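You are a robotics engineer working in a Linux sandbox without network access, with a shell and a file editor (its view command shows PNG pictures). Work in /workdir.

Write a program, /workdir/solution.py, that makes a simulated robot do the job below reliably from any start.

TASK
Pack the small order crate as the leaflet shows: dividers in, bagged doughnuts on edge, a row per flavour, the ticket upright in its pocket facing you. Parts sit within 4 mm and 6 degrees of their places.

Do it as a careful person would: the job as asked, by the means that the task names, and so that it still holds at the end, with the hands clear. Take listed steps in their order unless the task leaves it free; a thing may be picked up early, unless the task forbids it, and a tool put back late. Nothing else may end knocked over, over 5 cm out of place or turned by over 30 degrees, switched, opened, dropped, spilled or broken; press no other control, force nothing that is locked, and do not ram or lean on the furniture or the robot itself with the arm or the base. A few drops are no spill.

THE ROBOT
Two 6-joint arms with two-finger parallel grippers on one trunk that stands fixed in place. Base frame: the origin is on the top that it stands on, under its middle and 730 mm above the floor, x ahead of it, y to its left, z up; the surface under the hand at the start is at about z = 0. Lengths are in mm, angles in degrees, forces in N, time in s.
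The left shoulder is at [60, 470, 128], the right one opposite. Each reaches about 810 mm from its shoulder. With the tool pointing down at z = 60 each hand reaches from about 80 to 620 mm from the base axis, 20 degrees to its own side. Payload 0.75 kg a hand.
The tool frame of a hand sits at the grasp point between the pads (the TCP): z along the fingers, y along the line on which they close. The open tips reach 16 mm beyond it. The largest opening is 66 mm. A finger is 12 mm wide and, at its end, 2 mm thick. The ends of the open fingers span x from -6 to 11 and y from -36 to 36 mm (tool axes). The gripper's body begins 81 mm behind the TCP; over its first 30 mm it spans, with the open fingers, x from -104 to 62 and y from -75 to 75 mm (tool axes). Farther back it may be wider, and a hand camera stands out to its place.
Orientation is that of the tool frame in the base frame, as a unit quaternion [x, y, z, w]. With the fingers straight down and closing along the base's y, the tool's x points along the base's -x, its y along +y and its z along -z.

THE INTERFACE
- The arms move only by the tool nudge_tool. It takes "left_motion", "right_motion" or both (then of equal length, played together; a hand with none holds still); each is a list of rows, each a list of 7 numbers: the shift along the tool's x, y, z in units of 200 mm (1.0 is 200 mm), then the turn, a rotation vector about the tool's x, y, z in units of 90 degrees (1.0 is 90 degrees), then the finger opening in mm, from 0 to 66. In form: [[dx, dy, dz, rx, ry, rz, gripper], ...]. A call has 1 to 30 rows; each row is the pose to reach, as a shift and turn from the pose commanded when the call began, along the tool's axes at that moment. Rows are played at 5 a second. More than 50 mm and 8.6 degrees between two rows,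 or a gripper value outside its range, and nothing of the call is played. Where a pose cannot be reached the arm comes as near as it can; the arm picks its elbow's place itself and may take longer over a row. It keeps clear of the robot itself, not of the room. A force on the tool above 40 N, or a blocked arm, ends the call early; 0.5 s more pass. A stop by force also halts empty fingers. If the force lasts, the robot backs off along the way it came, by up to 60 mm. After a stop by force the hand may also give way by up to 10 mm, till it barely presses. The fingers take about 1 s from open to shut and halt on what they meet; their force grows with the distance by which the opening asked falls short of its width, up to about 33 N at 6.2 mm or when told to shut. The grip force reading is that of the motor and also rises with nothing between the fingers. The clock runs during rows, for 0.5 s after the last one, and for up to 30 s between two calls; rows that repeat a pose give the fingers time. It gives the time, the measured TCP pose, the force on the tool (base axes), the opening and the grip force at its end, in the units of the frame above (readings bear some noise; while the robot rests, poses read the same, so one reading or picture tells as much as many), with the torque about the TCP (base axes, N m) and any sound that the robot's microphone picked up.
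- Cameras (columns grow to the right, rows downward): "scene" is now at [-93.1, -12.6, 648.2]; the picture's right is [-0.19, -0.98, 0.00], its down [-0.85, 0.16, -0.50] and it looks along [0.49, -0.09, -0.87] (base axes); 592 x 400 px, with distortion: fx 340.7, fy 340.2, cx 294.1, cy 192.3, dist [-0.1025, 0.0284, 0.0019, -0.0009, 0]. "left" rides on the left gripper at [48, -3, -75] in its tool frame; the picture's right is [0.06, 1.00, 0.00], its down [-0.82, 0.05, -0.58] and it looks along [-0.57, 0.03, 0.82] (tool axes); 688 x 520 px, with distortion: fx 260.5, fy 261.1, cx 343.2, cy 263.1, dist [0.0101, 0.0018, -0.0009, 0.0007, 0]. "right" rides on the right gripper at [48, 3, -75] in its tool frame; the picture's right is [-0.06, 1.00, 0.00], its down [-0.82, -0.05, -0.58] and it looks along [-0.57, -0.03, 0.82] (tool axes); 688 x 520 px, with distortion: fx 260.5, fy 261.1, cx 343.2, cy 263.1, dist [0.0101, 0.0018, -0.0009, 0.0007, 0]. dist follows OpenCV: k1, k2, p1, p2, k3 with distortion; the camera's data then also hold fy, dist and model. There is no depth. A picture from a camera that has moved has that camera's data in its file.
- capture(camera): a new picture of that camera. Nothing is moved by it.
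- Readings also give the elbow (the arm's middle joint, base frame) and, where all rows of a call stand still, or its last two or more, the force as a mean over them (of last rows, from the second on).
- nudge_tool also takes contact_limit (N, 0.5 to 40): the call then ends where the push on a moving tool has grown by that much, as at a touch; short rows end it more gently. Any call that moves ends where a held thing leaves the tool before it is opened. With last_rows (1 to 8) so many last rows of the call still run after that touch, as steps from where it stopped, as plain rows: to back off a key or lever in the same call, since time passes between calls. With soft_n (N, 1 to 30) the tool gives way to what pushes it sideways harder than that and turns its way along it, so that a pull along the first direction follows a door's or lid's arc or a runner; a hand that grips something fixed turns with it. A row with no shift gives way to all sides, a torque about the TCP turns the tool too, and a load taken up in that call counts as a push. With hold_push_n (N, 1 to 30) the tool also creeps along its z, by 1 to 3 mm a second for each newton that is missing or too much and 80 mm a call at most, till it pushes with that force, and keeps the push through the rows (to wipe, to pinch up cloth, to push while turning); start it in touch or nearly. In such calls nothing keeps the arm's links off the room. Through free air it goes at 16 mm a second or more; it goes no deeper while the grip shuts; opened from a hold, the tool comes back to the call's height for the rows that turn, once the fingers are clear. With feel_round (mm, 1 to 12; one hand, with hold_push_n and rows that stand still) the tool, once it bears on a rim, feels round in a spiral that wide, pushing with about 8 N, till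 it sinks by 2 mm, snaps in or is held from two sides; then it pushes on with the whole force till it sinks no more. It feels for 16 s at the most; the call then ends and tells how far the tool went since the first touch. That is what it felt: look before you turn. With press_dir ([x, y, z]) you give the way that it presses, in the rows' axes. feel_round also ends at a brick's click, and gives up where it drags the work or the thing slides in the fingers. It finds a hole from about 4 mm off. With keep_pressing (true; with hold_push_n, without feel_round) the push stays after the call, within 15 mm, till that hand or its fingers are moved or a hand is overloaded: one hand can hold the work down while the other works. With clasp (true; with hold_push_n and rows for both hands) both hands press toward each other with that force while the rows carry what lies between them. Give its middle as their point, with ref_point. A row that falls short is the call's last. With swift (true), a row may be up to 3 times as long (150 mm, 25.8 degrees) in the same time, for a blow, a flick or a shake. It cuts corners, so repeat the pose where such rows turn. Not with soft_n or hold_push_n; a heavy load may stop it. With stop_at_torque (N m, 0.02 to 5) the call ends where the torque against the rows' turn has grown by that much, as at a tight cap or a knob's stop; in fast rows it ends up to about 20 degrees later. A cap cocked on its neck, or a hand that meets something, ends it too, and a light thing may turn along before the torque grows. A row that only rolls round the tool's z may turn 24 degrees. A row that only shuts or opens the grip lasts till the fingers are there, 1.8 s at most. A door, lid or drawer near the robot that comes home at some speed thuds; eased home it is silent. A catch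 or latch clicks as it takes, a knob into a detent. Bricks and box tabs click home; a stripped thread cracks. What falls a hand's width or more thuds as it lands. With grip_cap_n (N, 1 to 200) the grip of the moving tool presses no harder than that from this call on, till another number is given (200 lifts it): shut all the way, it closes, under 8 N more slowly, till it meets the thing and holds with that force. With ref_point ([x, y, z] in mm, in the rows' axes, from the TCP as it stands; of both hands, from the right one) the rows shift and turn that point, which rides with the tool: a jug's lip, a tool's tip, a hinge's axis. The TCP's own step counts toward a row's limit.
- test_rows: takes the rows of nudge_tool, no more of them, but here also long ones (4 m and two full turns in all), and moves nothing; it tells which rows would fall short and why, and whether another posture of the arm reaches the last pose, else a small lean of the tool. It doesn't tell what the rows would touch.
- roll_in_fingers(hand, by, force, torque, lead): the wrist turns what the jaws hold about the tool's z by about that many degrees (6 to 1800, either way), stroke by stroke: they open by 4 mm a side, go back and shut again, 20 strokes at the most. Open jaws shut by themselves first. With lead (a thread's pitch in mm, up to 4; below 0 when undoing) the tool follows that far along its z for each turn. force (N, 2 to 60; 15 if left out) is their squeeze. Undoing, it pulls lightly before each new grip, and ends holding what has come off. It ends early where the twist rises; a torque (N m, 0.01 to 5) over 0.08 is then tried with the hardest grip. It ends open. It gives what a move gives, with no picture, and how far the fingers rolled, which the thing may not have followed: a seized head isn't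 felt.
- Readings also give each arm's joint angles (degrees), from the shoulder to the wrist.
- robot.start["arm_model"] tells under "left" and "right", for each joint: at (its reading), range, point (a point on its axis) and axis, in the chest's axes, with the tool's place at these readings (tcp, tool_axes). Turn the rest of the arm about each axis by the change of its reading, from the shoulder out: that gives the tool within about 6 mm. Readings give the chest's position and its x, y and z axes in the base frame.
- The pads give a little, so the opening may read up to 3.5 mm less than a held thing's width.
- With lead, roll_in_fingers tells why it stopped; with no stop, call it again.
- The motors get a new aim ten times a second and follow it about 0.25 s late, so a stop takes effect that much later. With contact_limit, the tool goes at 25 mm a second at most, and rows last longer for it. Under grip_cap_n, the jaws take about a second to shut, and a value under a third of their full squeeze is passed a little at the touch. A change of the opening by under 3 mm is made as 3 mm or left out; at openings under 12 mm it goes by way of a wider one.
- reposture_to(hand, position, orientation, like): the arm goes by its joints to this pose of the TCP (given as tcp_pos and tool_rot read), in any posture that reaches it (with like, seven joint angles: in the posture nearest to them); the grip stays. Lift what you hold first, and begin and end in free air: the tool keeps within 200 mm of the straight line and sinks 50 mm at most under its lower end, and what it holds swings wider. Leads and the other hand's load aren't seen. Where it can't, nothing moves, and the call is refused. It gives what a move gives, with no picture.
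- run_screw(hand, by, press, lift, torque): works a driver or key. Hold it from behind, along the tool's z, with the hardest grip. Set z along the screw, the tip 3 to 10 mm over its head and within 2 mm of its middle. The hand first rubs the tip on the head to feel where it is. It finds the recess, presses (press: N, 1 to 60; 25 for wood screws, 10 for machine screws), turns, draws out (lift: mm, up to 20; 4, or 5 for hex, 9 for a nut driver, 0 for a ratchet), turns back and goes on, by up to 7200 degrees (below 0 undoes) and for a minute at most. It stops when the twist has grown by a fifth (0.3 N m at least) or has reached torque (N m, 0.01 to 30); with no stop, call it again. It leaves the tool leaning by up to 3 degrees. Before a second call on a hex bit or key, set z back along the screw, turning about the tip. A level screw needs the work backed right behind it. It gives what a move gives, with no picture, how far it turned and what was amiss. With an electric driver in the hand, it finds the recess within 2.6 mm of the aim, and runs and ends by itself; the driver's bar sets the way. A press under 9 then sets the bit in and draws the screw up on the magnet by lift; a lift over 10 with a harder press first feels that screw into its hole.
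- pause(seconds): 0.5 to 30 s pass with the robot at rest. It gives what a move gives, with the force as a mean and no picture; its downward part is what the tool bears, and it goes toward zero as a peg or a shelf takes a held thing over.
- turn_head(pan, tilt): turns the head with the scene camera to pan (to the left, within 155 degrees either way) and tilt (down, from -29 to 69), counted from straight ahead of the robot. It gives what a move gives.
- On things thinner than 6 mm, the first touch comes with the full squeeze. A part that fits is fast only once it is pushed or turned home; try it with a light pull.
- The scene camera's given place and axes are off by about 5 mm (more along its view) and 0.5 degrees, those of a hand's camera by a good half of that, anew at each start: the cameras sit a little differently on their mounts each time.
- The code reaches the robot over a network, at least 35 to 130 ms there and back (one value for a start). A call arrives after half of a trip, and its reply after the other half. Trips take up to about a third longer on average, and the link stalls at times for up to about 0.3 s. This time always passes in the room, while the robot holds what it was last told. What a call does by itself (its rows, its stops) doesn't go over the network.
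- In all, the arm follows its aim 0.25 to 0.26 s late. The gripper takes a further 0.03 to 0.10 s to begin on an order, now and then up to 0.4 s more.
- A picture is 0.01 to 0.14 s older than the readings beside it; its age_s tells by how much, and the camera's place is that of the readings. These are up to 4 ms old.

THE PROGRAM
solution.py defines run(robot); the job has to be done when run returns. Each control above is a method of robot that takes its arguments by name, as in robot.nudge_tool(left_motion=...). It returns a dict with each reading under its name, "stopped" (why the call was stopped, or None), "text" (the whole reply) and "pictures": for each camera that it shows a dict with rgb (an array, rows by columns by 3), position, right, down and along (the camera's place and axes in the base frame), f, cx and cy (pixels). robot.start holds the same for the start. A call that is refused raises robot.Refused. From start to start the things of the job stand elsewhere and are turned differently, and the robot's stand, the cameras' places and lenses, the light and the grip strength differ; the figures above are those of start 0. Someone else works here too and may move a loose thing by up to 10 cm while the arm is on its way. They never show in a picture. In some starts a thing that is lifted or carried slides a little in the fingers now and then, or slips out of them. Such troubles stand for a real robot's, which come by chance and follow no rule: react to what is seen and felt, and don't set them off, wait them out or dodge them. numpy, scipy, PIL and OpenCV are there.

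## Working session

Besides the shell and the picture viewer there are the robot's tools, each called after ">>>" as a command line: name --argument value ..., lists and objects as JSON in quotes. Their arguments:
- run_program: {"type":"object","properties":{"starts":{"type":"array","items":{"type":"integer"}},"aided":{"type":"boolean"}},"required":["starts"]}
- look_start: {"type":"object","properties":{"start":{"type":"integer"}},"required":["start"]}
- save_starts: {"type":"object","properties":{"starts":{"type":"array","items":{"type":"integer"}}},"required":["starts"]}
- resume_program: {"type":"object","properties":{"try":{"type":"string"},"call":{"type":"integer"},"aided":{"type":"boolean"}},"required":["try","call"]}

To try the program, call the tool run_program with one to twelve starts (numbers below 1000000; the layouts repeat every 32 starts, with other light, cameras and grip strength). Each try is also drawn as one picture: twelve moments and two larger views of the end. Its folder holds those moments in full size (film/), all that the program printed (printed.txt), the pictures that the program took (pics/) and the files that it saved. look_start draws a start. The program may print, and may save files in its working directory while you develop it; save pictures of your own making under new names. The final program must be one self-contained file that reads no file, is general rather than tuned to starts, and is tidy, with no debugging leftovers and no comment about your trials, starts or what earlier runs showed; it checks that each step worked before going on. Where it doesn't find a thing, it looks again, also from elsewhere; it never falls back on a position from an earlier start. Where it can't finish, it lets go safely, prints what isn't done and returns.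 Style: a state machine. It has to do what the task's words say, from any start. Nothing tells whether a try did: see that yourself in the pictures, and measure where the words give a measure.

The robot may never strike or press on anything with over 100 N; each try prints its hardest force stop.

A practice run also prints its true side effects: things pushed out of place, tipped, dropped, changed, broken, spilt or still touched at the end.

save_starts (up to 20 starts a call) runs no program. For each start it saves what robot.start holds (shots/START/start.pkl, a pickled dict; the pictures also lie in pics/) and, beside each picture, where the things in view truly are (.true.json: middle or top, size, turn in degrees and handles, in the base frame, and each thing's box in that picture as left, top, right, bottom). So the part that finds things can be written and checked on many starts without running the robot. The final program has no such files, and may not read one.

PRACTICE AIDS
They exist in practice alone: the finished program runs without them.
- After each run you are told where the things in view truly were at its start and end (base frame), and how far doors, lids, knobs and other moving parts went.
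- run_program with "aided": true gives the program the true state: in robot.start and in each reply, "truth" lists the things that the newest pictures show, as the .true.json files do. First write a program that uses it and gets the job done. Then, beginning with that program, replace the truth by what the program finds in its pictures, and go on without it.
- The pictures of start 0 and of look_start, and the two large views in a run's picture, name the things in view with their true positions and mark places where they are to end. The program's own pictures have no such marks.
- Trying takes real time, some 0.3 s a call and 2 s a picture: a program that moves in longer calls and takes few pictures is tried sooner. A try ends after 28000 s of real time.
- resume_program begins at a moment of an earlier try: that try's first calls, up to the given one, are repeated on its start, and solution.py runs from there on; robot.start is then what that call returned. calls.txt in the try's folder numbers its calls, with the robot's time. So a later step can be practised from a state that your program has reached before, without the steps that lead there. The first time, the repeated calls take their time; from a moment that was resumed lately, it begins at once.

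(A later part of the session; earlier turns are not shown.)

>>> run_program --starts '[193,194,196,198,199,202,205,213,214,216,219,220]' --aided true

```text
start 193: the program ran to its end; ended at 936 s after 444 calls; force stops 0; side effects: none; picture: runs/051_start193/film.png
truly, at the start (base frame, mm): small order crate middle [221.0, 17.0, 37.0], turned -179.0 degrees; sealed strawberry doughnut middle [62.0, 320.0, 36.0], turned -88.0 degrees; sealed strawberry doughnut middle [454.0, 363.0, 36.0], turned -175.0 degrees; sealed strawberry doughnut middle [298.0, -228.0, 40.0], turned -94.0 degrees; sealed chocolate doughnut middle [51.0, 187.0, 36.0], turned 42.0 degrees; sealed chocolate doughnut middle [422.0, 293.0, 36.0], turned -16.0 degrees; sealed chocolate doughnut middle [98.0, -141.0, 36.0], turned 147.0 degrees; sealed pineapple doughnut middle [278.0, 269.0, 40.0], turned -90.0 degrees; sealed pineapple doughnut middle [53.0, -293.0, 36.0], turned 79.0 degrees; sealed pineapple doughnut middle [418.0, -214.0, 36.0], turned 100.0 degrees; crate divider middle [313.0, -418.0, 46.0], turned -85.0 degrees; crate divider middle [316.0, -458.0, 46.0], turned -85.0 degrees; order ticket middle [255.0, 420.0, 39.0], turned -104.0 degrees; sealed blueberry doughnut middle [278.0, 185.0, 40.0], turned -90.0 degrees; divider holder middle [315.0, -438.0, 13.0], turned -85.0 degrees; sealed blueberry doughnut middle [349.0, -316.0, 40.0], turned -94.0 degrees
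truly, at the end (base frame, mm): small order crate middle [277.0, -22.0, 37.0], turned -90.0 degrees; sealed strawberry doughnut middle [273.0, 63.0, 40.0], turned 90.0 degrees; sealed strawberry doughnut middle [332.0, 60.0, 40.0], turned 90.0 degrees; sealed strawberry doughnut middle [217.0, 61.0, 40.0], turned -90.0 degrees; sealed chocolate doughnut middle [216.0, -20.0, 40.0], turned -90.0 degrees; sealed chocolate doughnut middle [273.0, -23.0, 40.0], turned -90.0 degrees; sealed chocolate doughnut middle [331.0, -20.0, 40.0], turned -90.0 degrees; sealed pineapple doughnut middle [273.0, -105.0, 40.0], turned -90.0 degrees; sealed pineapple doughnut middle [217.0, -103.0, 40.0], turned 90.0 degrees; sealed pineapple doughnut middle [331.0, -102.0, 40.0], turned -90.0 degrees; crate divider middle [274.0, -63.0, 42.0], turned -90.0 degrees; crate divider middle [273.0, 20.0, 42.0], turned -90.0 degrees; order ticket middle [372.0, -22.0, 79.0], turned -90.0 degrees; divider holder middle [315.0, -438.0, 13.0], turned -85.0 degrees; sealed blueberry doughnut middle [349.0, -316.0, 40.0], turned -94.0 degrees; ticket holder middle [257.0, 419.0, 12.0], turned -104.0 degrees
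[328] TROUBLE grasp: the left arm was stopped (stopped: stopped in row 9 (left hand): the held thing left the tool
The crate is packed.
1.0/0 1.0/0 0.9/0 2.2/0 1.9/0 2.2/0 1.3/0 2.2/0 2.2/0 0.9/0 3.1/0 0.1/0
cpu 155

start 194: the program ran to its end; ended at 837 s after 395 calls; force stops 0; side effects: none; picture: runs/051_start194/film.png
truly, at the start (base frame, mm): small order crate middle [332.0, -70.0, 37.0], turned -90.0 degrees; sealed strawberry doughnut middle [271.0, 135.0, 40.0], turned -90.0 degrees; sealed strawberry doughnut middle [450.0, 333.0, 36.0], turned -73.0 degrees; sealed strawberry doughnut middle [158.0, -27.0, 36.0], turned 91.0 degrees; sealed chocolate doughnut middle [217.0, 349.0, 36.0], turned -54.0 degrees; sealed chocolate doughnut middle [143.0, 179.0, 36.0], turned -136.0 degrees; sealed chocolate doughnut middle [195.0, -385.0, 36.0], turned -150.0 degrees; sealed pineapple doughnut middle [563.0, 194.0, 36.0], turned 13.0 degrees; sealed pineapple doughnut middle [138.0, -264.0, 36.0], turned 44.0 degrees; sealed pineapple doughnut middle [466.0, -257.0, 36.0], turned -78.0 degrees; crate divider middle [302.0, -476.0, 46.0], turned -91.0 degrees; crate divider middle [301.0, -516.0, 46.0], turned -91.0 degrees; order ticket middle [302.0, 357.0, 39.0], turned -79.0 degrees; sealed blueberry doughnut middle [328.0, 135.0, 40.0], turned -90.0 degrees; ribbed steel tray middle [328.0, 177.0, 8.0], turned -90.0 degrees; sealed blueberry doughnut middle [385.0, -359.0, 40.0], turned -90.0 degrees
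truly, at the end (base frame, mm): small order crate middle [332.0, -68.0, 37.0], turned -89.0 degrees; sealed strawberry doughnut middle [270.0, 15.0, 40.0], turned 90.0 degrees; sealed strawberry doughnut middle [384.0, 14.0, 40.0], turned 91.0 degrees; sealed strawberry doughnut middle [327.0, 16.0, 40.0], turned -89.0 degrees; sealed chocolate doughnut middle [330.0, -68.0, 40.0], turned -89.0 degrees; sealed chocolate doughnut middle [270.0, -69.0, 40.0], turned -89.0 degrees; sealed chocolate doughnut middle [386.0, -68.0, 40.0], turned 91.0 degrees; sealed pineapple doughnut middle [386.0, -152.0, 40.0], turned -90.0 degrees; sealed pineapple doughnut middle [329.0, -151.0, 40.0], turned -90.0 degrees; sealed pineapple doughnut middle [271.0, -152.0, 40.0], turned 90.0 degrees; crate divider middle [329.0, -110.0, 42.0], turned -89.0 degrees; crate divider middle [328.0, -27.0, 42.0], turned -89.0 degrees; order ticket middle [426.0, -67.0, 79.0], turned -90.0 degrees; sealed blueberry doughnut middle [385.0, -359.0, 40.0], turned -90.0 degrees; divider holder middle [302.0, -498.0, 13.0], turned -91.0 degrees; ticket holder middle [302.0, 357.0, 12.0], turned -78.0 degrees
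The crate is packed.
0.9/0 0.9/0 1.3/1 1.3/0 2.0/0 1.7/0 1.7/0 1.3/0 2.1/1 1.2/1 2.3/1 1.3/1
cpu 117

start 196: the program ran to its end; ended at 713 s after 245 calls; force stops 0; side effects: none; picture: runs/051_start196/film.png
truly, at the start (base frame, mm): small order crate middle [369.0, -141.0, 37.0], turned 174.0 degrees; sealed strawberry doughnut middle [108.0, -65.0, 36.0], turned 22.0 degrees; sealed strawberry doughnut middle [499.0, 102.0, 36.0], turned -117.0 degrees; sealed strawberry doughnut middle [354.0, -331.0, 40.0], turned -79.0 degrees; sealed chocolate doughnut middle [156.0, 40.0, 36.0], turned 176.0 degrees; sealed chocolate doughnut middle [160.0, -174.0, 36.0], turned 63.0 degrees; sealed chocolate doughnut middle [133.0, -313.0, 36.0], turned 98.0 degrees; sealed pineapple doughnut middle [358.0, 266.0, 36.0], turned 71.0 degrees; sealed pineapple doughnut middle [298.0, -342.0, 40.0], turned -79.0 degrees; sealed pineapple doughnut middle [370.0, -414.0, 40.0], turned -79.0 degrees; crate divider middle [243.0, -545.0, 46.0], turned -64.0 degrees; crate divider middle [260.0, -581.0, 46.0], turned -64.0 degrees; order ticket middle [275.0, 261.0, 39.0], turned -98.0 degrees; pump barrel middle [448.0, 480.0, 38.0], turned -90.0 degrees; piston middle [448.0, 400.0, 62.0], turned -90.0 degrees; barrel cap middle [363.0, 480.0, 8.0], turned -90.0 degrees
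truly, at the end (base frame, mm): small order crate middle [125.0, 207.0, 37.0], turned -90.0 degrees; sealed strawberry doughnut middle [108.0, -65.0, 36.0], turned 22.0 degrees; sealed strawberry doughnut middle [499.0, 102.0, 36.0], turned -117.0 degrees; sealed chocolate doughnut middle [156.0, 40.0, 36.0], turned 176.0 degrees; sealed chocolate doughnut middle [160.0, -174.0, 36.0], turned 63.0 degrees; sealed chocolate doughnut middle [133.0, -313.0, 36.0], turned 98.0 degrees; sealed pineapple doughnut middle [358.0, 266.0, 36.0], turned 71.0 degrees; sealed pineapple doughnut middle [298.0, -342.0, 40.0], turned -79.0 degrees; sealed pineapple doughnut middle [370.0, -414.0, 40.0], turned -79.0 degrees; crate divider middle [243.0, -545.0, 46.0], turned -64.0 degrees; crate divider middle [260.0, -581.0, 46.0], turned -64.0 degrees; order ticket middle [275.0, 261.0, 39.0], turned -98.0 degrees; pump barrel middle [448.0, 480.0, 38.0], turned -90.0 degrees; piston middle [448.0, 400.0, 62.0], turned -90.0 degrees; barrel cap middle [363.0, 480.0, 8.0], turned -90.0 degrees; return spring middle [378.0, 400.0, 15.0], turned -90.0 degrees
[50] TROUBLE choose: no arm can make the next move
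[57] TROUBLE choose: no arm can make the next move
[63] TROUBLE choose: no arm can make the next move
[107] TROUBLE choose: no arm can make the next move
[153] TROUBLE choose: no arm can make the next move
[199] TROUBLE choose: no arm can make the next move
[245] TROUBLE choose: no arm can make the next move
^^^^^^^^^^^^^^^^
SystemError: dev limit

802.8/26 720.8/26 357.7/68 355.3/68 361.9/68 190.5/86 170.6/86 168.5/86 326.1/19 275.9/19 228.9/19 86.8/8
cpu 428

start 198: the program ran to its end; ended at 987 s after 466 calls; force stops 0; side effects: none; picture: runs/051_start198/film.png
truly, at the start (base frame, mm): small order crate middle [349.0, -67.0, 37.0], turned -91.0 degrees; sealed strawberry doughnut middle [163.0, -80.0, 36.0], turned -99.0 degrees; sealed strawberry doughnut middle [493.0, 292.0, 36.0], turned -174.0 degrees; sealed strawberry doughnut middle [355.0, -274.0, 40.0], turned -92.0 degrees; sealed chocolate doughnut middle [164.0, 285.0, 36.0], turned -159.0 degrees; sealed chocolate doughnut middle [85.0, 95.0, 36.0], turned 105.0 degrees; sealed chocolate doughnut middle [187.0, -193.0, 36.0], turned 5.0 degrees; sealed pineapple doughnut middle [459.0, 186.0, 36.0], turned -175.0 degrees; sealed pineapple doughnut middle [82.0, -274.0, 36.0], turned -146.0 degrees; sealed pineapple doughnut middle [221.0, -559.0, 36.0], turned -18.0 degrees; crate divider middle [323.0, -447.0, 46.0], turned -88.0 degrees; crate divider middle [324.0, -487.0, 46.0], turned -88.0 degrees; order ticket middle [395.0, 353.0, 39.0], turned -115.0 degrees; piston middle [448.0, 500.0, 62.0], turned -90.0 degrees; return spring middle [378.0, 500.0, 15.0], turned -90.0 degrees; plunger knob middle [316.0, 500.0, 15.0], turned -90.0 degrees
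truly, at the end (base frame, mm): small order crate middle [350.0, -65.0, 37.0], turned -91.0 degrees; sealed strawberry doughnut middle [405.0, 17.0, 40.0], turned -91.0 degrees; sealed strawberry doughnut middle [349.0, 19.0, 40.0], turned 90.0 degrees; sealed strawberry doughnut middle [290.0, 21.0, 40.0], turned 89.0 degrees; sealed chocolate doughnut middle [291.0, -65.0, 40.0], turned -91.0 degrees; sealed chocolate doughnut middle [346.0, -65.0, 40.0], turned -91.0 degrees; sealed chocolate doughnut middle [404.0, -63.0, 40.0], turned -91.0 degrees; sealed pineapple doughnut middle [403.0, -150.0, 40.0], turned 90.0 degrees; sealed pineapple doughnut middle [287.0, -146.0, 40.0], turned 90.0 degrees; sealed pineapple doughnut middle [346.0, -147.0, 40.0], turned 89.0 degrees; crate divider middle [348.0, -23.0, 42.0], turned -91.0 degrees; crate divider middle [347.0, -106.0, 42.0], turned 89.0 degrees; order ticket middle [444.0, -65.0, 79.0], turned -91.0 degrees; sealed blueberry doughnut middle [409.0, -360.0, 40.0], turned -92.0 degrees; divider holder middle [323.0, -467.0, 13.0], turned -88.0 degrees; ticket holder middle [393.0, 353.0, 12.0], turned -115.0 degrees
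[86] TROUBLE grasp: the strawberry is not where it was
[381] TROUBLE grasp: the right arm was stopped (stopped: stopped in row 8 (right hand): the held thing left the to
The crate is packed.
1.1/0 1.5/0 2.3/0 1.6/1 0.7/0 2.0/0 0.9/0 3.1/0 1.6/1 1.5/0 1.6/1 2.0/0
cpu 183

start 199: the program ran to its end; ended at 969 s after 461 calls; force stops 0; side effects: none; picture: runs/051_start199/film.png
truly, at the start (base frame, mm): small order crate middle [348.0, -79.0, 37.0], turned -87.0 degrees; sealed strawberry doughnut middle [151.0, 63.0, 36.0], turned -122.0 degrees; sealed strawberry doughnut middle [128.0, 243.0, 36.0], turned -99.0 degrees; sealed strawberry doughnut middle [288.0, -576.0, 36.0], turned -27.0 degrees; sealed chocolate doughnut middle [271.0, 219.0, 40.0], turned -90.0 degrees; sealed chocolate doughnut middle [386.0, 337.0, 36.0], turned 157.0 degrees; sealed chocolate doughnut middle [175.0, -90.0, 36.0], turned 143.0 degrees; sealed pineapple doughnut middle [518.0, 202.0, 36.0], turned 77.0 degrees; sealed pineapple doughnut middle [177.0, -193.0, 36.0], turned 33.0 degrees; sealed pineapple doughnut middle [240.0, -372.0, 36.0], turned -98.0 degrees; crate divider middle [307.0, -457.0, 46.0], turned -86.0 degrees; crate divider middle [309.0, -497.0, 46.0], turned -86.0 degrees; order ticket middle [280.0, 348.0, 39.0], turned -94.0 degrees; piston middle [448.0, 500.0, 62.0], turned -90.0 degrees; sealed blueberry doughnut middle [416.0, -361.0, 40.0], turned -89.0 degrees; return spring middle [378.0, 500.0, 15.0], turned -90.0 degrees
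truly, at the end (base frame, mm): small order crate middle [345.0, -79.0, 37.0], turned -88.0 degrees; sealed strawberry doughnut middle [395.0, 5.0, 40.0], turned 93.0 degrees; sealed strawberry doughnut middle [338.0, 4.0, 40.0], turned 93.0 degrees; sealed strawberry doughnut middle [281.0, 2.0, 40.0], turned 92.0 degrees; sealed chocolate doughnut middle [340.0, -80.0, 40.0], turned -87.0 degrees; sealed chocolate doughnut middle [284.0, -83.0, 40.0], turned 93.0 degrees; sealed chocolate doughnut middle [399.0, -76.0, 40.0], turned -88.0 degrees; sealed pineapple doughnut middle [402.0, -159.0, 40.0], turned -88.0 degrees; sealed pineapple doughnut middle [344.0, -161.0, 40.0], turned -88.0 degrees; sealed pineapple doughnut middle [286.0, -163.0, 40.0], turned 92.0 degrees; crate divider middle [340.0, -38.0, 42.0], turned -88.0 degrees; crate divider middle [343.0, -121.0, 42.0], turned 92.0 degrees; order ticket middle [439.0, -75.0, 79.0], turned -87.0 degrees; sealed blueberry doughnut middle [416.0, -361.0, 40.0], turned -89.0 degrees; divider holder middle [308.0, -477.0, 13.0], turned -86.0 degrees; ribbed steel tray middle [358.0, -321.0, 8.0], turned -89.0 degrees
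[232] TROUBLE grasp: the left arm was stopped (stopped: stopped in row 7 (left hand): the held thing left the tool
The crate is packed.
0.8/0 0.8/0 1.0/0 0.9/1 1.2/1 2.1/1 1.9/1 1.4/0 1.9/0 1.3/0 1.4/0 1.2/1
cpu 145

start 202: the program ran to its end; ended at 822 s after 399 calls; force stops 0; side effects: none; picture: runs/051_start202/film.png
truly, at the start (base frame, mm): small order crate middle [303.0, -48.0, 37.0], turned -178.0 degrees; sealed strawberry doughnut middle [115.0, -44.0, 36.0], turned 81.0 degrees; sealed strawberry doughnut middle [450.0, 238.0, 36.0], turned 4.0 degrees; sealed strawberry doughnut middle [419.0, -232.0, 36.0], turned -108.0 degrees; sealed chocolate doughnut middle [171.0, 347.0, 36.0], turned 121.0 degrees; sealed chocolate doughnut middle [70.0, 218.0, 36.0], turned -75.0 degrees; sealed chocolate doughnut middle [12.0, -291.0, 36.0], turned 57.0 degrees; sealed pineapple doughnut middle [408.0, 391.0, 36.0], turned 178.0 degrees; sealed pineapple doughnut middle [221.0, -225.0, 40.0], turned -90.0 degrees; sealed pineapple doughnut middle [383.0, -529.0, 36.0], turned 162.0 degrees; crate divider middle [275.0, -393.0, 46.0], turned -90.0 degrees; crate divider middle [274.0, -433.0, 46.0], turned -90.0 degrees; order ticket middle [248.0, 382.0, 39.0], turned -90.0 degrees; sealed blueberry doughnut middle [278.0, 185.0, 40.0], turned -90.0 degrees; ribbed steel tray middle [278.0, 227.0, 8.0], turned -90.0 degrees; leaflet middle [569.0, -26.0, 133.0], turned -89.0 degrees
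truly, at the end (base frame, mm): small order crate middle [292.0, -19.0, 37.0], turned -90.0 degrees; sealed strawberry doughnut middle [288.0, 63.0, 40.0], turned -89.0 degrees; sealed strawberry doughnut middle [345.0, 65.0, 40.0], turned -90.0 degrees; sealed strawberry doughnut middle [230.0, 63.0, 40.0], turned -89.0 degrees; sealed chocolate doughnut middle [231.0, -20.0, 40.0], turned 90.0 degrees; sealed chocolate doughnut middle [289.0, -20.0, 40.0], turned 90.0 degrees; sealed chocolate doughnut middle [344.0, -20.0, 40.0], turned -89.0 degrees; sealed pineapple doughnut middle [232.0, -103.0, 40.0], turned 91.0 degrees; sealed pineapple doughnut middle [345.0, -103.0, 40.0], turned 90.0 degrees; sealed pineapple doughnut middle [290.0, -101.0, 40.0], turned -90.0 degrees; crate divider middle [289.0, 22.0, 42.0], turned 90.0 degrees; crate divider middle [288.0, -61.0, 42.0], turned 90.0 degrees; order ticket middle [386.0, -19.0, 79.0], turned -90.0 degrees; sealed blueberry doughnut middle [335.0, -309.0, 40.0], turned -90.0 degrees; divider holder middle [275.0, -413.0, 13.0], turned -90.0 degrees; ticket holder middle [247.0, 382.0, 12.0], turned -91.0 degrees
The crate is packed.
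1.0/0 1.0/0 1.9/1 1.3/1 1.3/0 1.3/0 1.3/0 1.9/1 1.3/1 1.9/0 1.3/0 1.1/0
cpu 119

start 205: the program ran to its end; ended at 584 s after 255 calls; force stops 0; side effects: oc strawberry is still touched; picture: runs/051_start205/film.png
truly, at the start (base frame, mm): small order crate middle [367.0, -66.0, 37.0], turned -89.0 degrees; sealed strawberry doughnut middle [170.0, 59.0, 36.0], turned -117.0 degrees; sealed strawberry doughnut middle [140.0, 147.0, 36.0], turned -164.0 degrees; sealed strawberry doughnut middle [455.0, -565.0, 36.0], turned 89.0 degrees; sealed chocolate doughnut middle [135.0, -72.0, 36.0], turned 105.0 degrees; sealed chocolate doughnut middle [467.0, 111.0, 36.0], turned -20.0 degrees; sealed chocolate doughnut middle [87.0, -223.0, 36.0], turned 28.0 degrees; sealed pineapple doughnut middle [306.0, 345.0, 36.0], turned 138.0 degrees; sealed pineapple doughnut middle [324.0, -345.0, 40.0], turned -81.0 degrees; sealed pineapple doughnut middle [466.0, -391.0, 36.0], turned 75.0 degrees; crate divider middle [270.0, -458.0, 46.0], turned -85.0 degrees; crate divider middle [274.0, -498.0, 46.0], turned -85.0 degrees; order ticket middle [408.0, 375.0, 39.0], turned -81.0 degrees; piston middle [448.0, 500.0, 62.0], turned -90.0 degrees; sealed blueberry doughnut middle [385.0, -359.0, 40.0], turned -90.0 degrees; return spring middle [378.0, 500.0, 15.0], turned -90.0 degrees
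truly, at the end (base frame, mm): small order crate middle [366.0, -67.0, 37.0], turned -89.0 degrees; sealed strawberry doughnut middle [362.0, 16.0, 40.0], turned -89.0 degrees; sealed strawberry doughnut middle [140.0, 147.0, 36.0], turned -164.0 degrees; sealed strawberry doughnut middle [427.0, -490.0, 69.0], turned -135.0 degrees; sealed chocolate doughnut middle [135.0, -72.0, 36.0], turned 105.0 degrees; sealed chocolate doughnut middle [467.0, 111.0, 36.0], turned -20.0 degrees; sealed chocolate doughnut middle [87.0, -223.0, 36.0], turned 28.0 degrees; sealed pineapple doughnut middle [306.0, 345.0, 36.0], turned 138.0 degrees; sealed pineapple doughnut middle [324.0, -345.0, 40.0], turned -81.0 degrees; sealed pineapple doughnut middle [466.0, -391.0, 36.0], turned 75.0 degrees; crate divider middle [364.0, -109.0, 42.0], turned -89.0 degrees; crate divider middle [361.0, -26.0, 42.0], turned -89.0 degrees; order ticket middle [408.0, 375.0, 39.0], turned -81.0 degrees; sealed blueberry doughnut middle [385.0, -359.0, 40.0], turned -90.0 degrees; divider holder middle [272.0, -478.0, 13.0], turned -86.0 degrees; ribbed steel tray middle [328.0, -317.0, 8.0], turned -90.0 degrees
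[116] TROUBLE grasp: the strawberry is not where it was
[153] TROUBLE set_down: the right arm was stopped (right hand out of reach, approached as far as the arm can: row 
[167] TROUBLE set_down: the right arm was stopped (right hand out of reach, approached as far as the arm can: row 
[189] TROUBLE set_down: the right arm was stopped (right hand out of reach, approached as far as the arm can: row 
[211] TROUBLE set_down: the right arm was stopped (right hand out of reach, approached as far as the arm can: row 
[233] TROUBLE set_down: the right arm was stopped (right hand out of reach, approached as far as the arm can: row 
[255] TROUBLE set_down: the right arm was stopped (right hand out of reach, approached as far as the arm can: row 
^^^^^^^^^^^^^^^^
SystemError: dev limit

1.1/0 1.1/0 58.0/0 1.2/0 56.1/0 170.6/14 206.5/69 183.4/69 194.7/8 199.0/8 218.6/8 445.3/8
cpu 116

start 213: the program ran to its end; ended at 874 s after 406 calls; force stops 0; side effects: none; picture: runs/051_start213/film.png
truly, at the start (base frame, mm): small order crate middle [280.0, -26.0, 37.0], turned -167.0 degrees; sealed strawberry doughnut middle [403.0, 230.0, 36.0], turned 101.0 degrees; sealed strawberry doughnut middle [41.0, 172.0, 36.0], turned 1.0 degrees; sealed strawberry doughnut middle [147.0, -324.0, 36.0], turned -153.0 degrees; sealed chocolate doughnut middle [221.0, 269.0, 40.0], turned -90.0 degrees; sealed chocolate doughnut middle [120.0, 322.0, 36.0], turned -156.0 degrees; sealed chocolate doughnut middle [74.0, -214.0, 36.0], turned -1.0 degrees; sealed pineapple doughnut middle [278.0, 269.0, 40.0], turned -90.0 degrees; sealed pineapple doughnut middle [272.0, -218.0, 40.0], turned -94.0 degrees; sealed pineapple doughnut middle [324.0, -305.0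, 40.0], turned -94.0 degrees; crate divider middle [415.0, -430.0, 46.0], turned -125.0 degrees; crate divider middle [392.0, -463.0, 46.0], turned -125.0 degrees; order ticket middle [333.0, 382.0, 39.0], turned -74.0 degrees; sealed blueberry doughnut middle [278.0, 185.0, 40.0], turned -90.0 degrees; leaflet middle [558.0, -5.0, 133.0], turned -88.0 degrees; ribbed steel tray middle [278.0, 227.0, 8.0], turned -90.0 degrees
truly, at the end (base frame, mm): small order crate middle [235.0, -24.0, 37.0], turned -88.0 degrees; sealed strawberry doughnut middle [172.0, 56.0, 40.0], turned -88.0 degrees; sealed strawberry doughnut middle [229.0, 58.0, 40.0], turned -88.0 degrees; sealed strawberry doughnut middle [284.0, 58.0, 40.0], turned 92.0 degrees; sealed chocolate doughnut middle [174.0, -26.0, 40.0], turned 92.0 degrees; sealed chocolate doughnut middle [232.0, -23.0, 40.0], turned 91.0 degrees; sealed chocolate doughnut middle [287.0, -23.0, 40.0], turned -88.0 degrees; sealed pineapple doughnut middle [233.0, -106.0, 40.0], turned 93.0 degrees; sealed pineapple doughnut middle [176.0, -109.0, 40.0], turned -88.0 degrees; sealed pineapple doughnut middle [289.0, -104.0, 40.0], turned 92.0 degrees; crate divider middle [230.0, 17.0, 42.0], turned 92.0 degrees; crate divider middle [231.0, -66.0, 42.0], turned 92.0 degrees; order ticket middle [329.0, -22.0, 79.0], turned -88.0 degrees; divider holder middle [403.0, -446.0, 13.0], turned -125.0 degrees; sealed blueberry doughnut middle [380.0, -309.0, 40.0], turned -94.0 degrees; ribbed steel tray middle [326.0, -264.0, 8.0], turned -94.0 degrees
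[40] TROUBLE set_down: the left arm was stopped (stopped: stopped in row 10 (left hand): the held thing left the 
The crate is packed.
0.8/0 2.1/0 1.1/0 1.2/0 3.3/0 0.9/0 1.4/1 1.8/0 1.6/0 1.9/1 2.7/0 1.7/0
cpu 153

start 214: the program ran to its end; ended at 863 s after 403 calls; force stops 0; side effects: none; picture: runs/051_start214/film.png
truly, at the start (base frame, mm): small order crate middle [354.0, -58.0, 37.0], turned -85.0 degrees; sealed strawberry doughnut middle [144.0, 107.0, 36.0], turned 106.0 degrees; sealed strawberry doughnut middle [198.0, 263.0, 36.0], turned 17.0 degrees; sealed strawberry doughnut middle [300.0, -264.0, 40.0], turned -93.0 degrees; sealed chocolate doughnut middle [154.0, -61.0, 36.0], turned 33.0 degrees; sealed chocolate doughnut middle [462.0, 172.0, 36.0], turned 92.0 degrees; sealed chocolate doughnut middle [252.0, -501.0, 36.0], turned 153.0 degrees; sealed pineapple doughnut middle [258.0, 399.0, 36.0], turned -104.0 degrees; sealed pineapple doughnut middle [467.0, -261.0, 36.0], turned -96.0 degrees; sealed pineapple doughnut middle [296.0, -347.0, 40.0], turned -93.0 degrees; crate divider middle [403.0, -437.0, 46.0], turned -86.0 degrees; crate divider middle [405.0, -477.0, 46.0], turned -86.0 degrees; order ticket middle [405.0, 347.0, 39.0], turned -114.0 degrees; piston middle [448.0, 500.0, 62.0], turned -90.0 degrees; sealed blueberry doughnut middle [353.0, -350.0, 40.0], turned -93.0 degrees; return spring middle [378.0, 500.0, 15.0], turned -90.0 degrees
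truly, at the end (base frame, mm): small order crate middle [353.0, -56.0, 37.0], turned -84.0 degrees; sealed strawberry doughnut middle [342.0, 26.0, 40.0], turned -83.0 degrees; sealed strawberry doughnut middle [398.0, 33.0, 40.0], turned -84.0 degrees; sealed strawberry doughnut middle [285.0, 22.0, 40.0], turned 96.0 degrees; sealed chocolate doughnut middle [350.0, -54.0, 40.0], turned -84.0 degrees; sealed chocolate doughnut middle [292.0, -63.0, 40.0], turned 96.0 degrees; sealed chocolate doughnut middle [406.0, -49.0, 40.0], turned -84.0 degrees; sealed pineapple doughnut middle [415.0, -133.0, 40.0], turned 97.0 degrees; sealed pineapple doughnut middle [302.0, -144.0, 40.0], turned 95.0 degrees; sealed pineapple doughnut middle [359.0, -139.0, 40.0], turned 95.0 degrees; crate divider middle [346.0, -15.0, 42.0], turned -84.0 degrees; crate divider middle [354.0, -97.0, 42.0], turned 96.0 degrees; order ticket middle [448.0, -45.0, 79.0], turned -84.0 degrees; sealed blueberry doughnut middle [353.0, -350.0, 40.0], turned -93.0 degrees; divider holder middle [404.0, -457.0, 13.0], turned -86.0 degrees; ticket holder middle [404.0, 348.0, 12.0], turned -115.0 degrees
The crate is packed.
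1.1/0 1.0/0 2.1/0 1.4/1 1.2/0 1.3/0 2.5/0 1.6/0 1.2/1 1.1/1 0.7/1 1.1/2
cpu 116

start 216: the program ran to its end; ended at 965 s after 339 calls; force stops 0; side effects: oc crate is still touched; picture: runs/051_start216/film.png
truly, at the start (base frame, mm): small order crate middle [203.0, -9.0, 37.0], turned 87.0 degrees; sealed strawberry doughnut middle [472.0, 187.0, 36.0], turned -112.0 degrees; sealed strawberry doughnut middle [377.0, 61.0, 36.0], turned -33.0 degrees; sealed strawberry doughnut middle [466.0, -63.0, 36.0], turned 89.0 degrees; sealed chocolate doughnut middle [251.0, 382.0, 36.0], turned -92.0 degrees; sealed chocolate doughnut middle [428.0, 419.0, 36.0], turned 138.0 degrees; sealed chocolate doughnut middle [137.0, -202.0, 36.0], turned 79.0 degrees; sealed pineapple doughnut middle [109.0, 208.0, 36.0], turned 17.0 degrees; sealed pineapple doughnut middle [475.0, -272.0, 36.0], turned -9.0 degrees; sealed pineapple doughnut middle [382.0, -85.0, 36.0], turned -128.0 degrees; crate divider middle [377.0, -431.0, 46.0], turned -115.0 degrees; crate divider middle [361.0, -467.0, 46.0], turned -115.0 degrees; order ticket middle [324.0, 430.0, 39.0], turned -90.0 degrees; sealed blueberry doughnut middle [328.0, 185.0, 40.0], turned -90.0 degrees; ribbed steel tray middle [328.0, 227.0, 8.0], turned -90.0 degrees; sealed blueberry doughnut middle [385.0, -309.0, 40.0], turned -90.0 degrees
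truly, at the end (base frame, mm): small order crate middle [204.0, -1.0, 37.0], turned -93.0 degrees; sealed strawberry doughnut middle [472.0, 187.0, 36.0], turned -112.0 degrees; sealed strawberry doughnut middle [377.0, 61.0, 36.0], turned -33.0 degrees; sealed chocolate doughnut middle [251.0, 382.0, 36.0], turned -92.0 degrees; sealed chocolate doughnut middle [428.0, 419.0, 36.0], turned 138.0 degrees; sealed chocolate doughnut middle [137.0, -202.0, 36.0], turned 79.0 degrees; sealed pineapple doughnut middle [109.0, 208.0, 36.0], turned 17.0 degrees; sealed pineapple doughnut middle [475.0, -272.0, 36.0], turned -9.0 degrees; sealed pineapple doughnut middle [382.0, -85.0, 36.0], turned -128.0 degrees; crate divider middle [377.0, -431.0, 46.0], turned -115.0 degrees; crate divider middle [361.0, -467.0, 46.0], turned -115.0 degrees; order ticket middle [324.0, 430.0, 39.0], turned -90.0 degrees; sealed blueberry doughnut middle [328.0, 185.0, 40.0], turned -90.0 degrees; ribbed steel tray middle [328.0, 227.0, 8.0], turned -90.0 degrees; ribbed steel tray middle [328.0, -267.0, 8.0], turned -90.0 degrees; leaflet middle [617.0, -20.0, 133.0], turned -90.0 degrees
[41] TROUBLE set_down: the right arm was stopped (stopped: stopped in row 5 (right hand): the held thing left the
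[65] TROUBLE grasp: the fingers missed the crate
[89] TROUBLE grasp: the fingers missed the crate
[150] TROUBLE grasp: the fingers missed the crate
[211] TROUBLE grasp: the fingers missed the crate
[275] TROUBLE grasp: the fingers missed the crate
[339] TROUBLE grasp: the fingers missed the crate
^^^^^^^^^^^^^^^^
SystemError: dev limit

502.8/22 427.9/22 230.4/60 173.5/60 116.7/60 204.3/8 211.0/8 231.9/8 242.8/35 185.9/35 129.0/35 438.5/3
cpu 424

start 219: the program ran to its end; ended at 888 s after 416 calls; force stops 0; side effects: none; picture: runs/051_start219/film.png
truly, at the start (base frame, mm): small order crate middle [220.0, -81.0, 37.0], turned 175.0 degrees; sealed strawberry doughnut middle [221.0, 135.0, 40.0], turned -90.0 degrees; sealed strawberry doughnut middle [434.0, 264.0, 36.0], turned -145.0 degrees; sealed strawberry doughnut middle [412.0, -68.0, 36.0], turned -89.0 degrees; sealed chocolate doughnut middle [451.0, 178.0, 36.0], turned 168.0 degrees; sealed chocolate doughnut middle [421.0, 21.0, 36.0], turned -87.0 degrees; sealed chocolate doughnut middle [72.0, -262.0, 36.0], turned -116.0 degrees; sealed pineapple doughnut middle [103.0, 177.0, 36.0], turned -95.0 degrees; sealed pineapple doughnut middle [241.0, -279.0, 40.0], turned -84.0 degrees; sealed pineapple doughnut middle [307.0, -356.0, 40.0], turned -84.0 degrees; crate divider middle [386.0, -455.0, 46.0], turned -80.0 degrees; crate divider middle [393.0, -494.0, 46.0], turned -80.0 degrees; order ticket middle [289.0, 376.0, 39.0], turned -107.0 degrees; sealed blueberry doughnut middle [278.0, 135.0, 40.0], turned -90.0 degrees; ribbed steel tray middle [278.0, 177.0, 8.0], turned -90.0 degrees; sealed blueberry doughnut middle [363.0, -350.0, 40.0], turned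 -84.0 degrees
truly, at the end (base frame, mm): small order crate middle [205.0, -64.0, 37.0], turned -89.0 degrees; sealed strawberry doughnut middle [143.0, 17.0, 40.0], turned 91.0 degrees; sealed strawberry doughnut middle [258.0, 19.0, 40.0], turned 90.0 degrees; sealed strawberry doughnut middle [200.0, 21.0, 40.0], turned -89.0 degrees; sealed chocolate doughnut middle [201.0, -63.0, 40.0], turned 91.0 degrees; sealed chocolate doughnut middle [258.0, -64.0, 40.0], turned -89.0 degrees; sealed chocolate doughnut middle [144.0, -63.0, 40.0], turned -89.0 degrees; sealed pineapple doughnut middle [261.0, -145.0, 40.0], turned -89.0 degrees; sealed pineapple doughnut middle [145.0, -147.0, 40.0], turned -90.0 degrees; sealed pineapple doughnut middle [202.0, -148.0, 40.0], turned 90.0 degrees; crate divider middle [203.0, -105.0, 42.0], turned -89.0 degrees; crate divider middle [201.0, -22.0, 42.0], turned -89.0 degrees; order ticket middle [300.0, -62.0, 79.0], turned -89.0 degrees; sealed blueberry doughnut middle [363.0, -350.0, 40.0], turned -84.0 degrees; divider holder middle [390.0, -476.0, 13.0], turned -80.0 degrees; piston holder middle [398.0, 500.0, 11.0], turned -90.0 degrees
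[194] TROUBLE grasp: the chocolate is not where it was
The crate is packed.
0.9/0 1.2/0 1.2/0 2.2/0 1.5/1 2.2/0 1.4/0 1.3/0 1.6/1 1.5/1 1.7/0 0.4/3
cpu 153

start 220: the program ran to its end; ended at 2250 s after 944 calls; force stops 0; side effects: none; picture: runs/051_start220/film.png
truly, at the start (base frame, mm): small order crate middle [359.0, -281.0, 37.0], turned -89.0 degrees; sealed strawberry doughnut middle [109.0, 97.0, 36.0], turned -39.0 degrees; sealed strawberry doughnut middle [129.0, -22.0, 36.0], turned 117.0 degrees; sealed strawberry doughnut middle [352.0, -480.0, 40.0], turned -85.0 degrees; sealed chocolate doughnut middle [226.0, 225.0, 36.0], turned 147.0 degrees; sealed chocolate doughnut middle [379.0, 130.0, 36.0], turned 7.0 degrees; sealed chocolate doughnut middle [163.0, -593.0, 36.0], turned -61.0 degrees; sealed pineapple doughnut middle [121.0, -211.0, 36.0], turned -97.0 degrees; sealed pineapple doughnut middle [227.0, -763.0, 36.0], turned 151.0 degrees; sealed pineapple doughnut middle [102.0, -335.0, 36.0], turned -16.0 degrees; crate divider middle [328.0, -652.0, 46.0], turned -90.0 degrees; crate divider middle [328.0, -692.0, 46.0], turned -90.0 degrees; order ticket middle [298.0, 132.0, 39.0], turned -90.0 degrees; pump barrel middle [448.0, 380.0, 38.0], turned -90.0 degrees; barrel cap middle [363.0, 380.0, 8.0], turned -90.0 degrees; filler base middle [328.0, 565.0, 31.0], turned -90.0 degrees
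truly, at the end (base frame, mm): small order crate middle [367.0, -286.0, 37.0], turned -89.0 degrees; sealed strawberry doughnut middle [418.0, -204.0, 40.0], turned 92.0 degrees; sealed strawberry doughnut middle [306.0, -204.0, 40.0], turned -89.0 degrees; sealed strawberry doughnut middle [362.0, -205.0, 40.0], turned 91.0 degrees; sealed chocolate doughnut middle [307.0, -287.0, 40.0], turned -89.0 degrees; sealed chocolate doughnut middle [421.0, -284.0, 40.0], turned -90.0 degrees; sealed chocolate doughnut middle [365.0, -286.0, 40.0], turned 91.0 degrees; sealed pineapple doughnut middle [309.0, -370.0, 40.0], turned 90.0 degrees; sealed pineapple doughnut middle [421.0, -366.0, 40.0], turned -90.0 degrees; sealed pineapple doughnut middle [365.0, -369.0, 40.0], turned 90.0 degrees; crate divider middle [364.0, -328.0, 42.0], turned 91.0 degrees; crate divider middle [362.0, -245.0, 42.0], turned -89.0 degrees; order ticket middle [251.0, 134.0, 13.0], turned -90.0 degrees; ticket holder middle [298.0, 133.0, 12.0], turned -90.0 degrees; ribbed steel tray middle [328.0, -23.0, 8.0], turned -90.0 degrees; sealed blueberry doughnut middle [328.0, -65.0, 40.0], turned -90.0 degrees
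[364] TROUBLE grasp: the right arm was stopped (stopped: stopped in row 6 (right hand): the held thing left the to
[399] TROUBLE set_down: the right arm was stopped (stopped: stopped in row 9 (right hand): the held thing left the
[541] TROUBLE grasp: the right arm was stopped (stopped: stopped in row 9 (right hand): the held thing left the to
[732] TROUBLE approach: the ticket is not where it was
[741] TROUBLE choose: no ticket is in sight
[747] TROUBLE choose: no ticket is in sight
[794] TROUBLE approach: the ticket is not where it was
[844] TROUBLE approach: the ticket is not where it was
[894] TROUBLE approach: the ticket is not where it was
[944] TROUBLE approach: the ticket is not where it was
^^^^^^^^^^^^^^^^
SystemError: dev limit

1.1/0 0.9/0 1.2/0 2.1/0 2.3/1 0.9/0 1.7/0 1.4/1 1.3/1 0.7/1 2.4/1 473.2/114
cpu 546
```

```bash
cd /workdir && cut -c1-220 runs/051_start196/notes.txt | sed -n 1,70p
```

```text
[10] crate scene 0.53 [-0.5 -0.6  1.9 -0.  -0.1 -0.2]
[12] fingers 0.90
[12] crate right 0.69 [ -7.1 -19.3  -1.8  -1.3   1.9  -2.3]
[14] fingers 0.84
[14] crate right 0.69 [0.1 1.3 0.9 0.2 0.2 0.1]
[16] fingers 0.90
[16] crate right 0.67 [ 1.8 -1.3  0.2 -0.2 -0.1 -0. ]
[19] fingers 0.88
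[19] crate left 0.73 [ -6.2 -14.2   4.   -0.7  -1.   -3.2]
[21] fingers 0.83
[21] crate left 0.74 [ 1.   0.1 -0.6  0.1 -0.1  0.1]
[23] fingers 0.92
[23] crate left 0.71 [ 1.3 -1.   1.  -0.3 -0.2  0.2]
[23] pocket -5.355463
[23] map suspects [array([255.2, 254. ]), array([ 251.7, -499.8]), array([ 581.4, -362.1]), array([232.8, 394.8]), array([ 588.2, -253.5])] trays [array([333.4,  80. ]), array([ 370.1, -372.2])] 
      strawberry [504.2 103. ] true-err [ 3.2 -4.2  0.  -2.3] tilt 0 
      strawberry [111.7 -65. ] true-err [ 3.4 -1.4  0.   0.8] tilt 0 
      strawberry [ 359.4 -331.3] true-err [-1.3 -5.2  0.  -3.7] tilt 0 
      chocolate [ 160.2 -168.3] true-err [ 5.2  2.4  0.  -0.6] tilt 0 
      chocolate [157.2  44.2] true-err [0.9 4.3 0.  4.3] tilt 0 
      chocolate [ 136.3 -312.1] true-err [ 0.4 -3.4  0.  -2.6] tilt 0 
      pineapple [ 375.2 -416.7] true-err [-3.7 -4.6  0.  -5.5] tilt 0 
      pineapple [ 301.7 -341.3] true-err [-0.  -3.8  0.  -1.3] tilt 0 
      pineapple [360.2 269.4] true-err [ 3.9 -0.9  0.  -0.4] tilt 0 
      blueberry [334.3  35.7] true-err [ 0.7 -6.3  0.   2.6] tilt 0 
      blueberry [ 432.1 -403.6] true-err [-1.8 -5.8  0.  -0.1] tilt 0 
      divider [ 262.2 -575.8] true-err [ 4.3  3.7  0.  -0.3] tilt 0 
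      divider [ 244.8 -539.7] true-err [ 3.9  3.9  0.  -0.3] tilt 0 
      ticket [281.2 264. ] true-err [-3.8  5.7  0.   0. ] tilt 0
[23] plan crate [ 371.7 -134.4] left lean -15 True grasp rest 1 cost 4.8 [120. 210.] true-err [-2.  -3.4  0.  -0.2] tilt 0
[25] crate left 0.74 [-0.1 -0.  -0.3  0.1  0.1 -0. ]
[28] crate left 0.78 [ 0.  -0.3 -0.1  0.1  0.  -0.1]
[33] grasp 2.6
[37] carried true-err [ -1.9  -2.8 129.7  -0.1] tilt 1
  reply nudge_tool {'stopped in row 7 (left hand)': "the force on the tool changed by as much as was asked; the commanded pose now lies on the row's line, as far along as the tool got"}
  reply nudge_tool {'stopped in row 2 (left hand)': "the force on the tool changed by as much as was asked; the commanded pose now lies on the row's line, as far along as the tool got"}
  reply nudge_tool {'stopped in row 2 (left hand)': "the force on the tool changed by as much as was asked; the commanded pose now lies on the row's line, as far along as the tool got"}
[50] crate left 0.79 [ 1.4  0.  -0.5  0.  -0.  -0.1]
[50] TROUBLE choose: no arm can make the next move
[57] crate scene 0.62 [ 0.2  0.2 -0.2  0.1  0.  -0.1]
[57] map suspects [array([ 251.4, -499.9]), array([259.9, 260. ]), array([ 581.5, -361.9]), array([232.2, 394.3]), array([ 587. , -252.8])] trays [array([330.8,  81. ])] 
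      strawberry [504.2 103. ] true-err [ 3.2 -4.2  0.  -2.3] tilt 0 
      strawberry [111.7 -65. ] true-err [ 3.4 -1.4  0.   0.8] tilt 0 
      strawberry [ 359.4 -331.3] true-err [-1.3 -5.2  0.  -3.7] tilt 0 
      chocolate [ 160.2 -168.3] true-err [ 5.2  2.4  0.  -0.6] tilt 0 
      chocolate [157.2  44.2] true-err [0.9 4.3 0.  4.3] tilt 0 
      chocolate [ 136.3 -312.1] true-err [ 0.4 -3.4  0.  -2.6] tilt 0 
      pineapple [ 301.7 -341.3] true-err [-0.  -3.8  0.  -1.3] tilt 0 
      pineapple [ 375.2 -416.7] true-err [-3.7 -4.6  0.  -5.5] tilt 0 
      pineapple [360.2 269.4] true-err [ 3.9 -0.9  0.  -0.4] tilt 0 
      blueberry [334.3  35.7] true-err [448.1   6.3   0.   -8.4] tilt 0 
      blueberry [ 432.1 -403.6] true-err [-1.8 -5.8  0.  -0.1] tilt 0 
      divider [ 262.3 -576. ] true-err [ 4.2  3.5  0.  -0.3] tilt 0 
      divider [ 244.9 -540. ] true-err [ 3.9  3.7  0.  -0.3] tilt 0
[57] TROUBLE choose: no arm can make the next move
[63] crate scene 0.64 [ 0.2  0.1 -0.2  0.   0.  -0.1]
[63] map suspects [array([ 250.3, -500.1]), array([259.3, 260.9]), array([ 580.7, -361.8]), array([232. , 395.3]), array([ 586.8, -252.8])] trays [array([330.3,  78.8])] 
      strawberry [504.2 103. ] true-err [ 3.2 -4.2  0.  -2.3] tilt 0 
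      strawberry [111.7 -65. ] true-err [ 3.4 -1.4  0.   0.8] tilt 0 
      strawberry [ 359.4 -331.3] true-err [-1.3 -5.2  0.  -3.7] tilt 0 
      chocolate [ 160.2 -168.3] true-err [ 5.2  2.4  0.  -0.6] tilt 0 
      chocolate [157.2  44.2] true-err [0.9 4.3 0.  4.3] tilt 0 
      chocolate [ 136.3 -312.1] true-err [ 0.4 -3.4  0.  -2.6] tilt 0 
      pineapple [ 301.7 -341.3] true-err [-0.  -3.8  0.  -1.3] tilt 0 
      pineapple [ 375.2 -416.7] true-err [-3.7 -4.6  0.  -5.5] tilt 0 
      pineapple [360.2 269.4] true-err [ 3.9 -0.9  0.  -0.4] tilt 0 
      blueberry [334.3  35.7] true-err [448.1   6.3   0.   -8.4] tilt 0 
      blueberry [ 432.1 -403.6] true-err [-1.8 -5.8  0.  -0.1] tilt 0 
      divider [ 263.6 -578.8] true-err [4.2 0.4 0.  0.2] tilt 0 
      divider [ 246.  -542.9] true-err [3.6 0.6 0.  0.2] tilt 0
```

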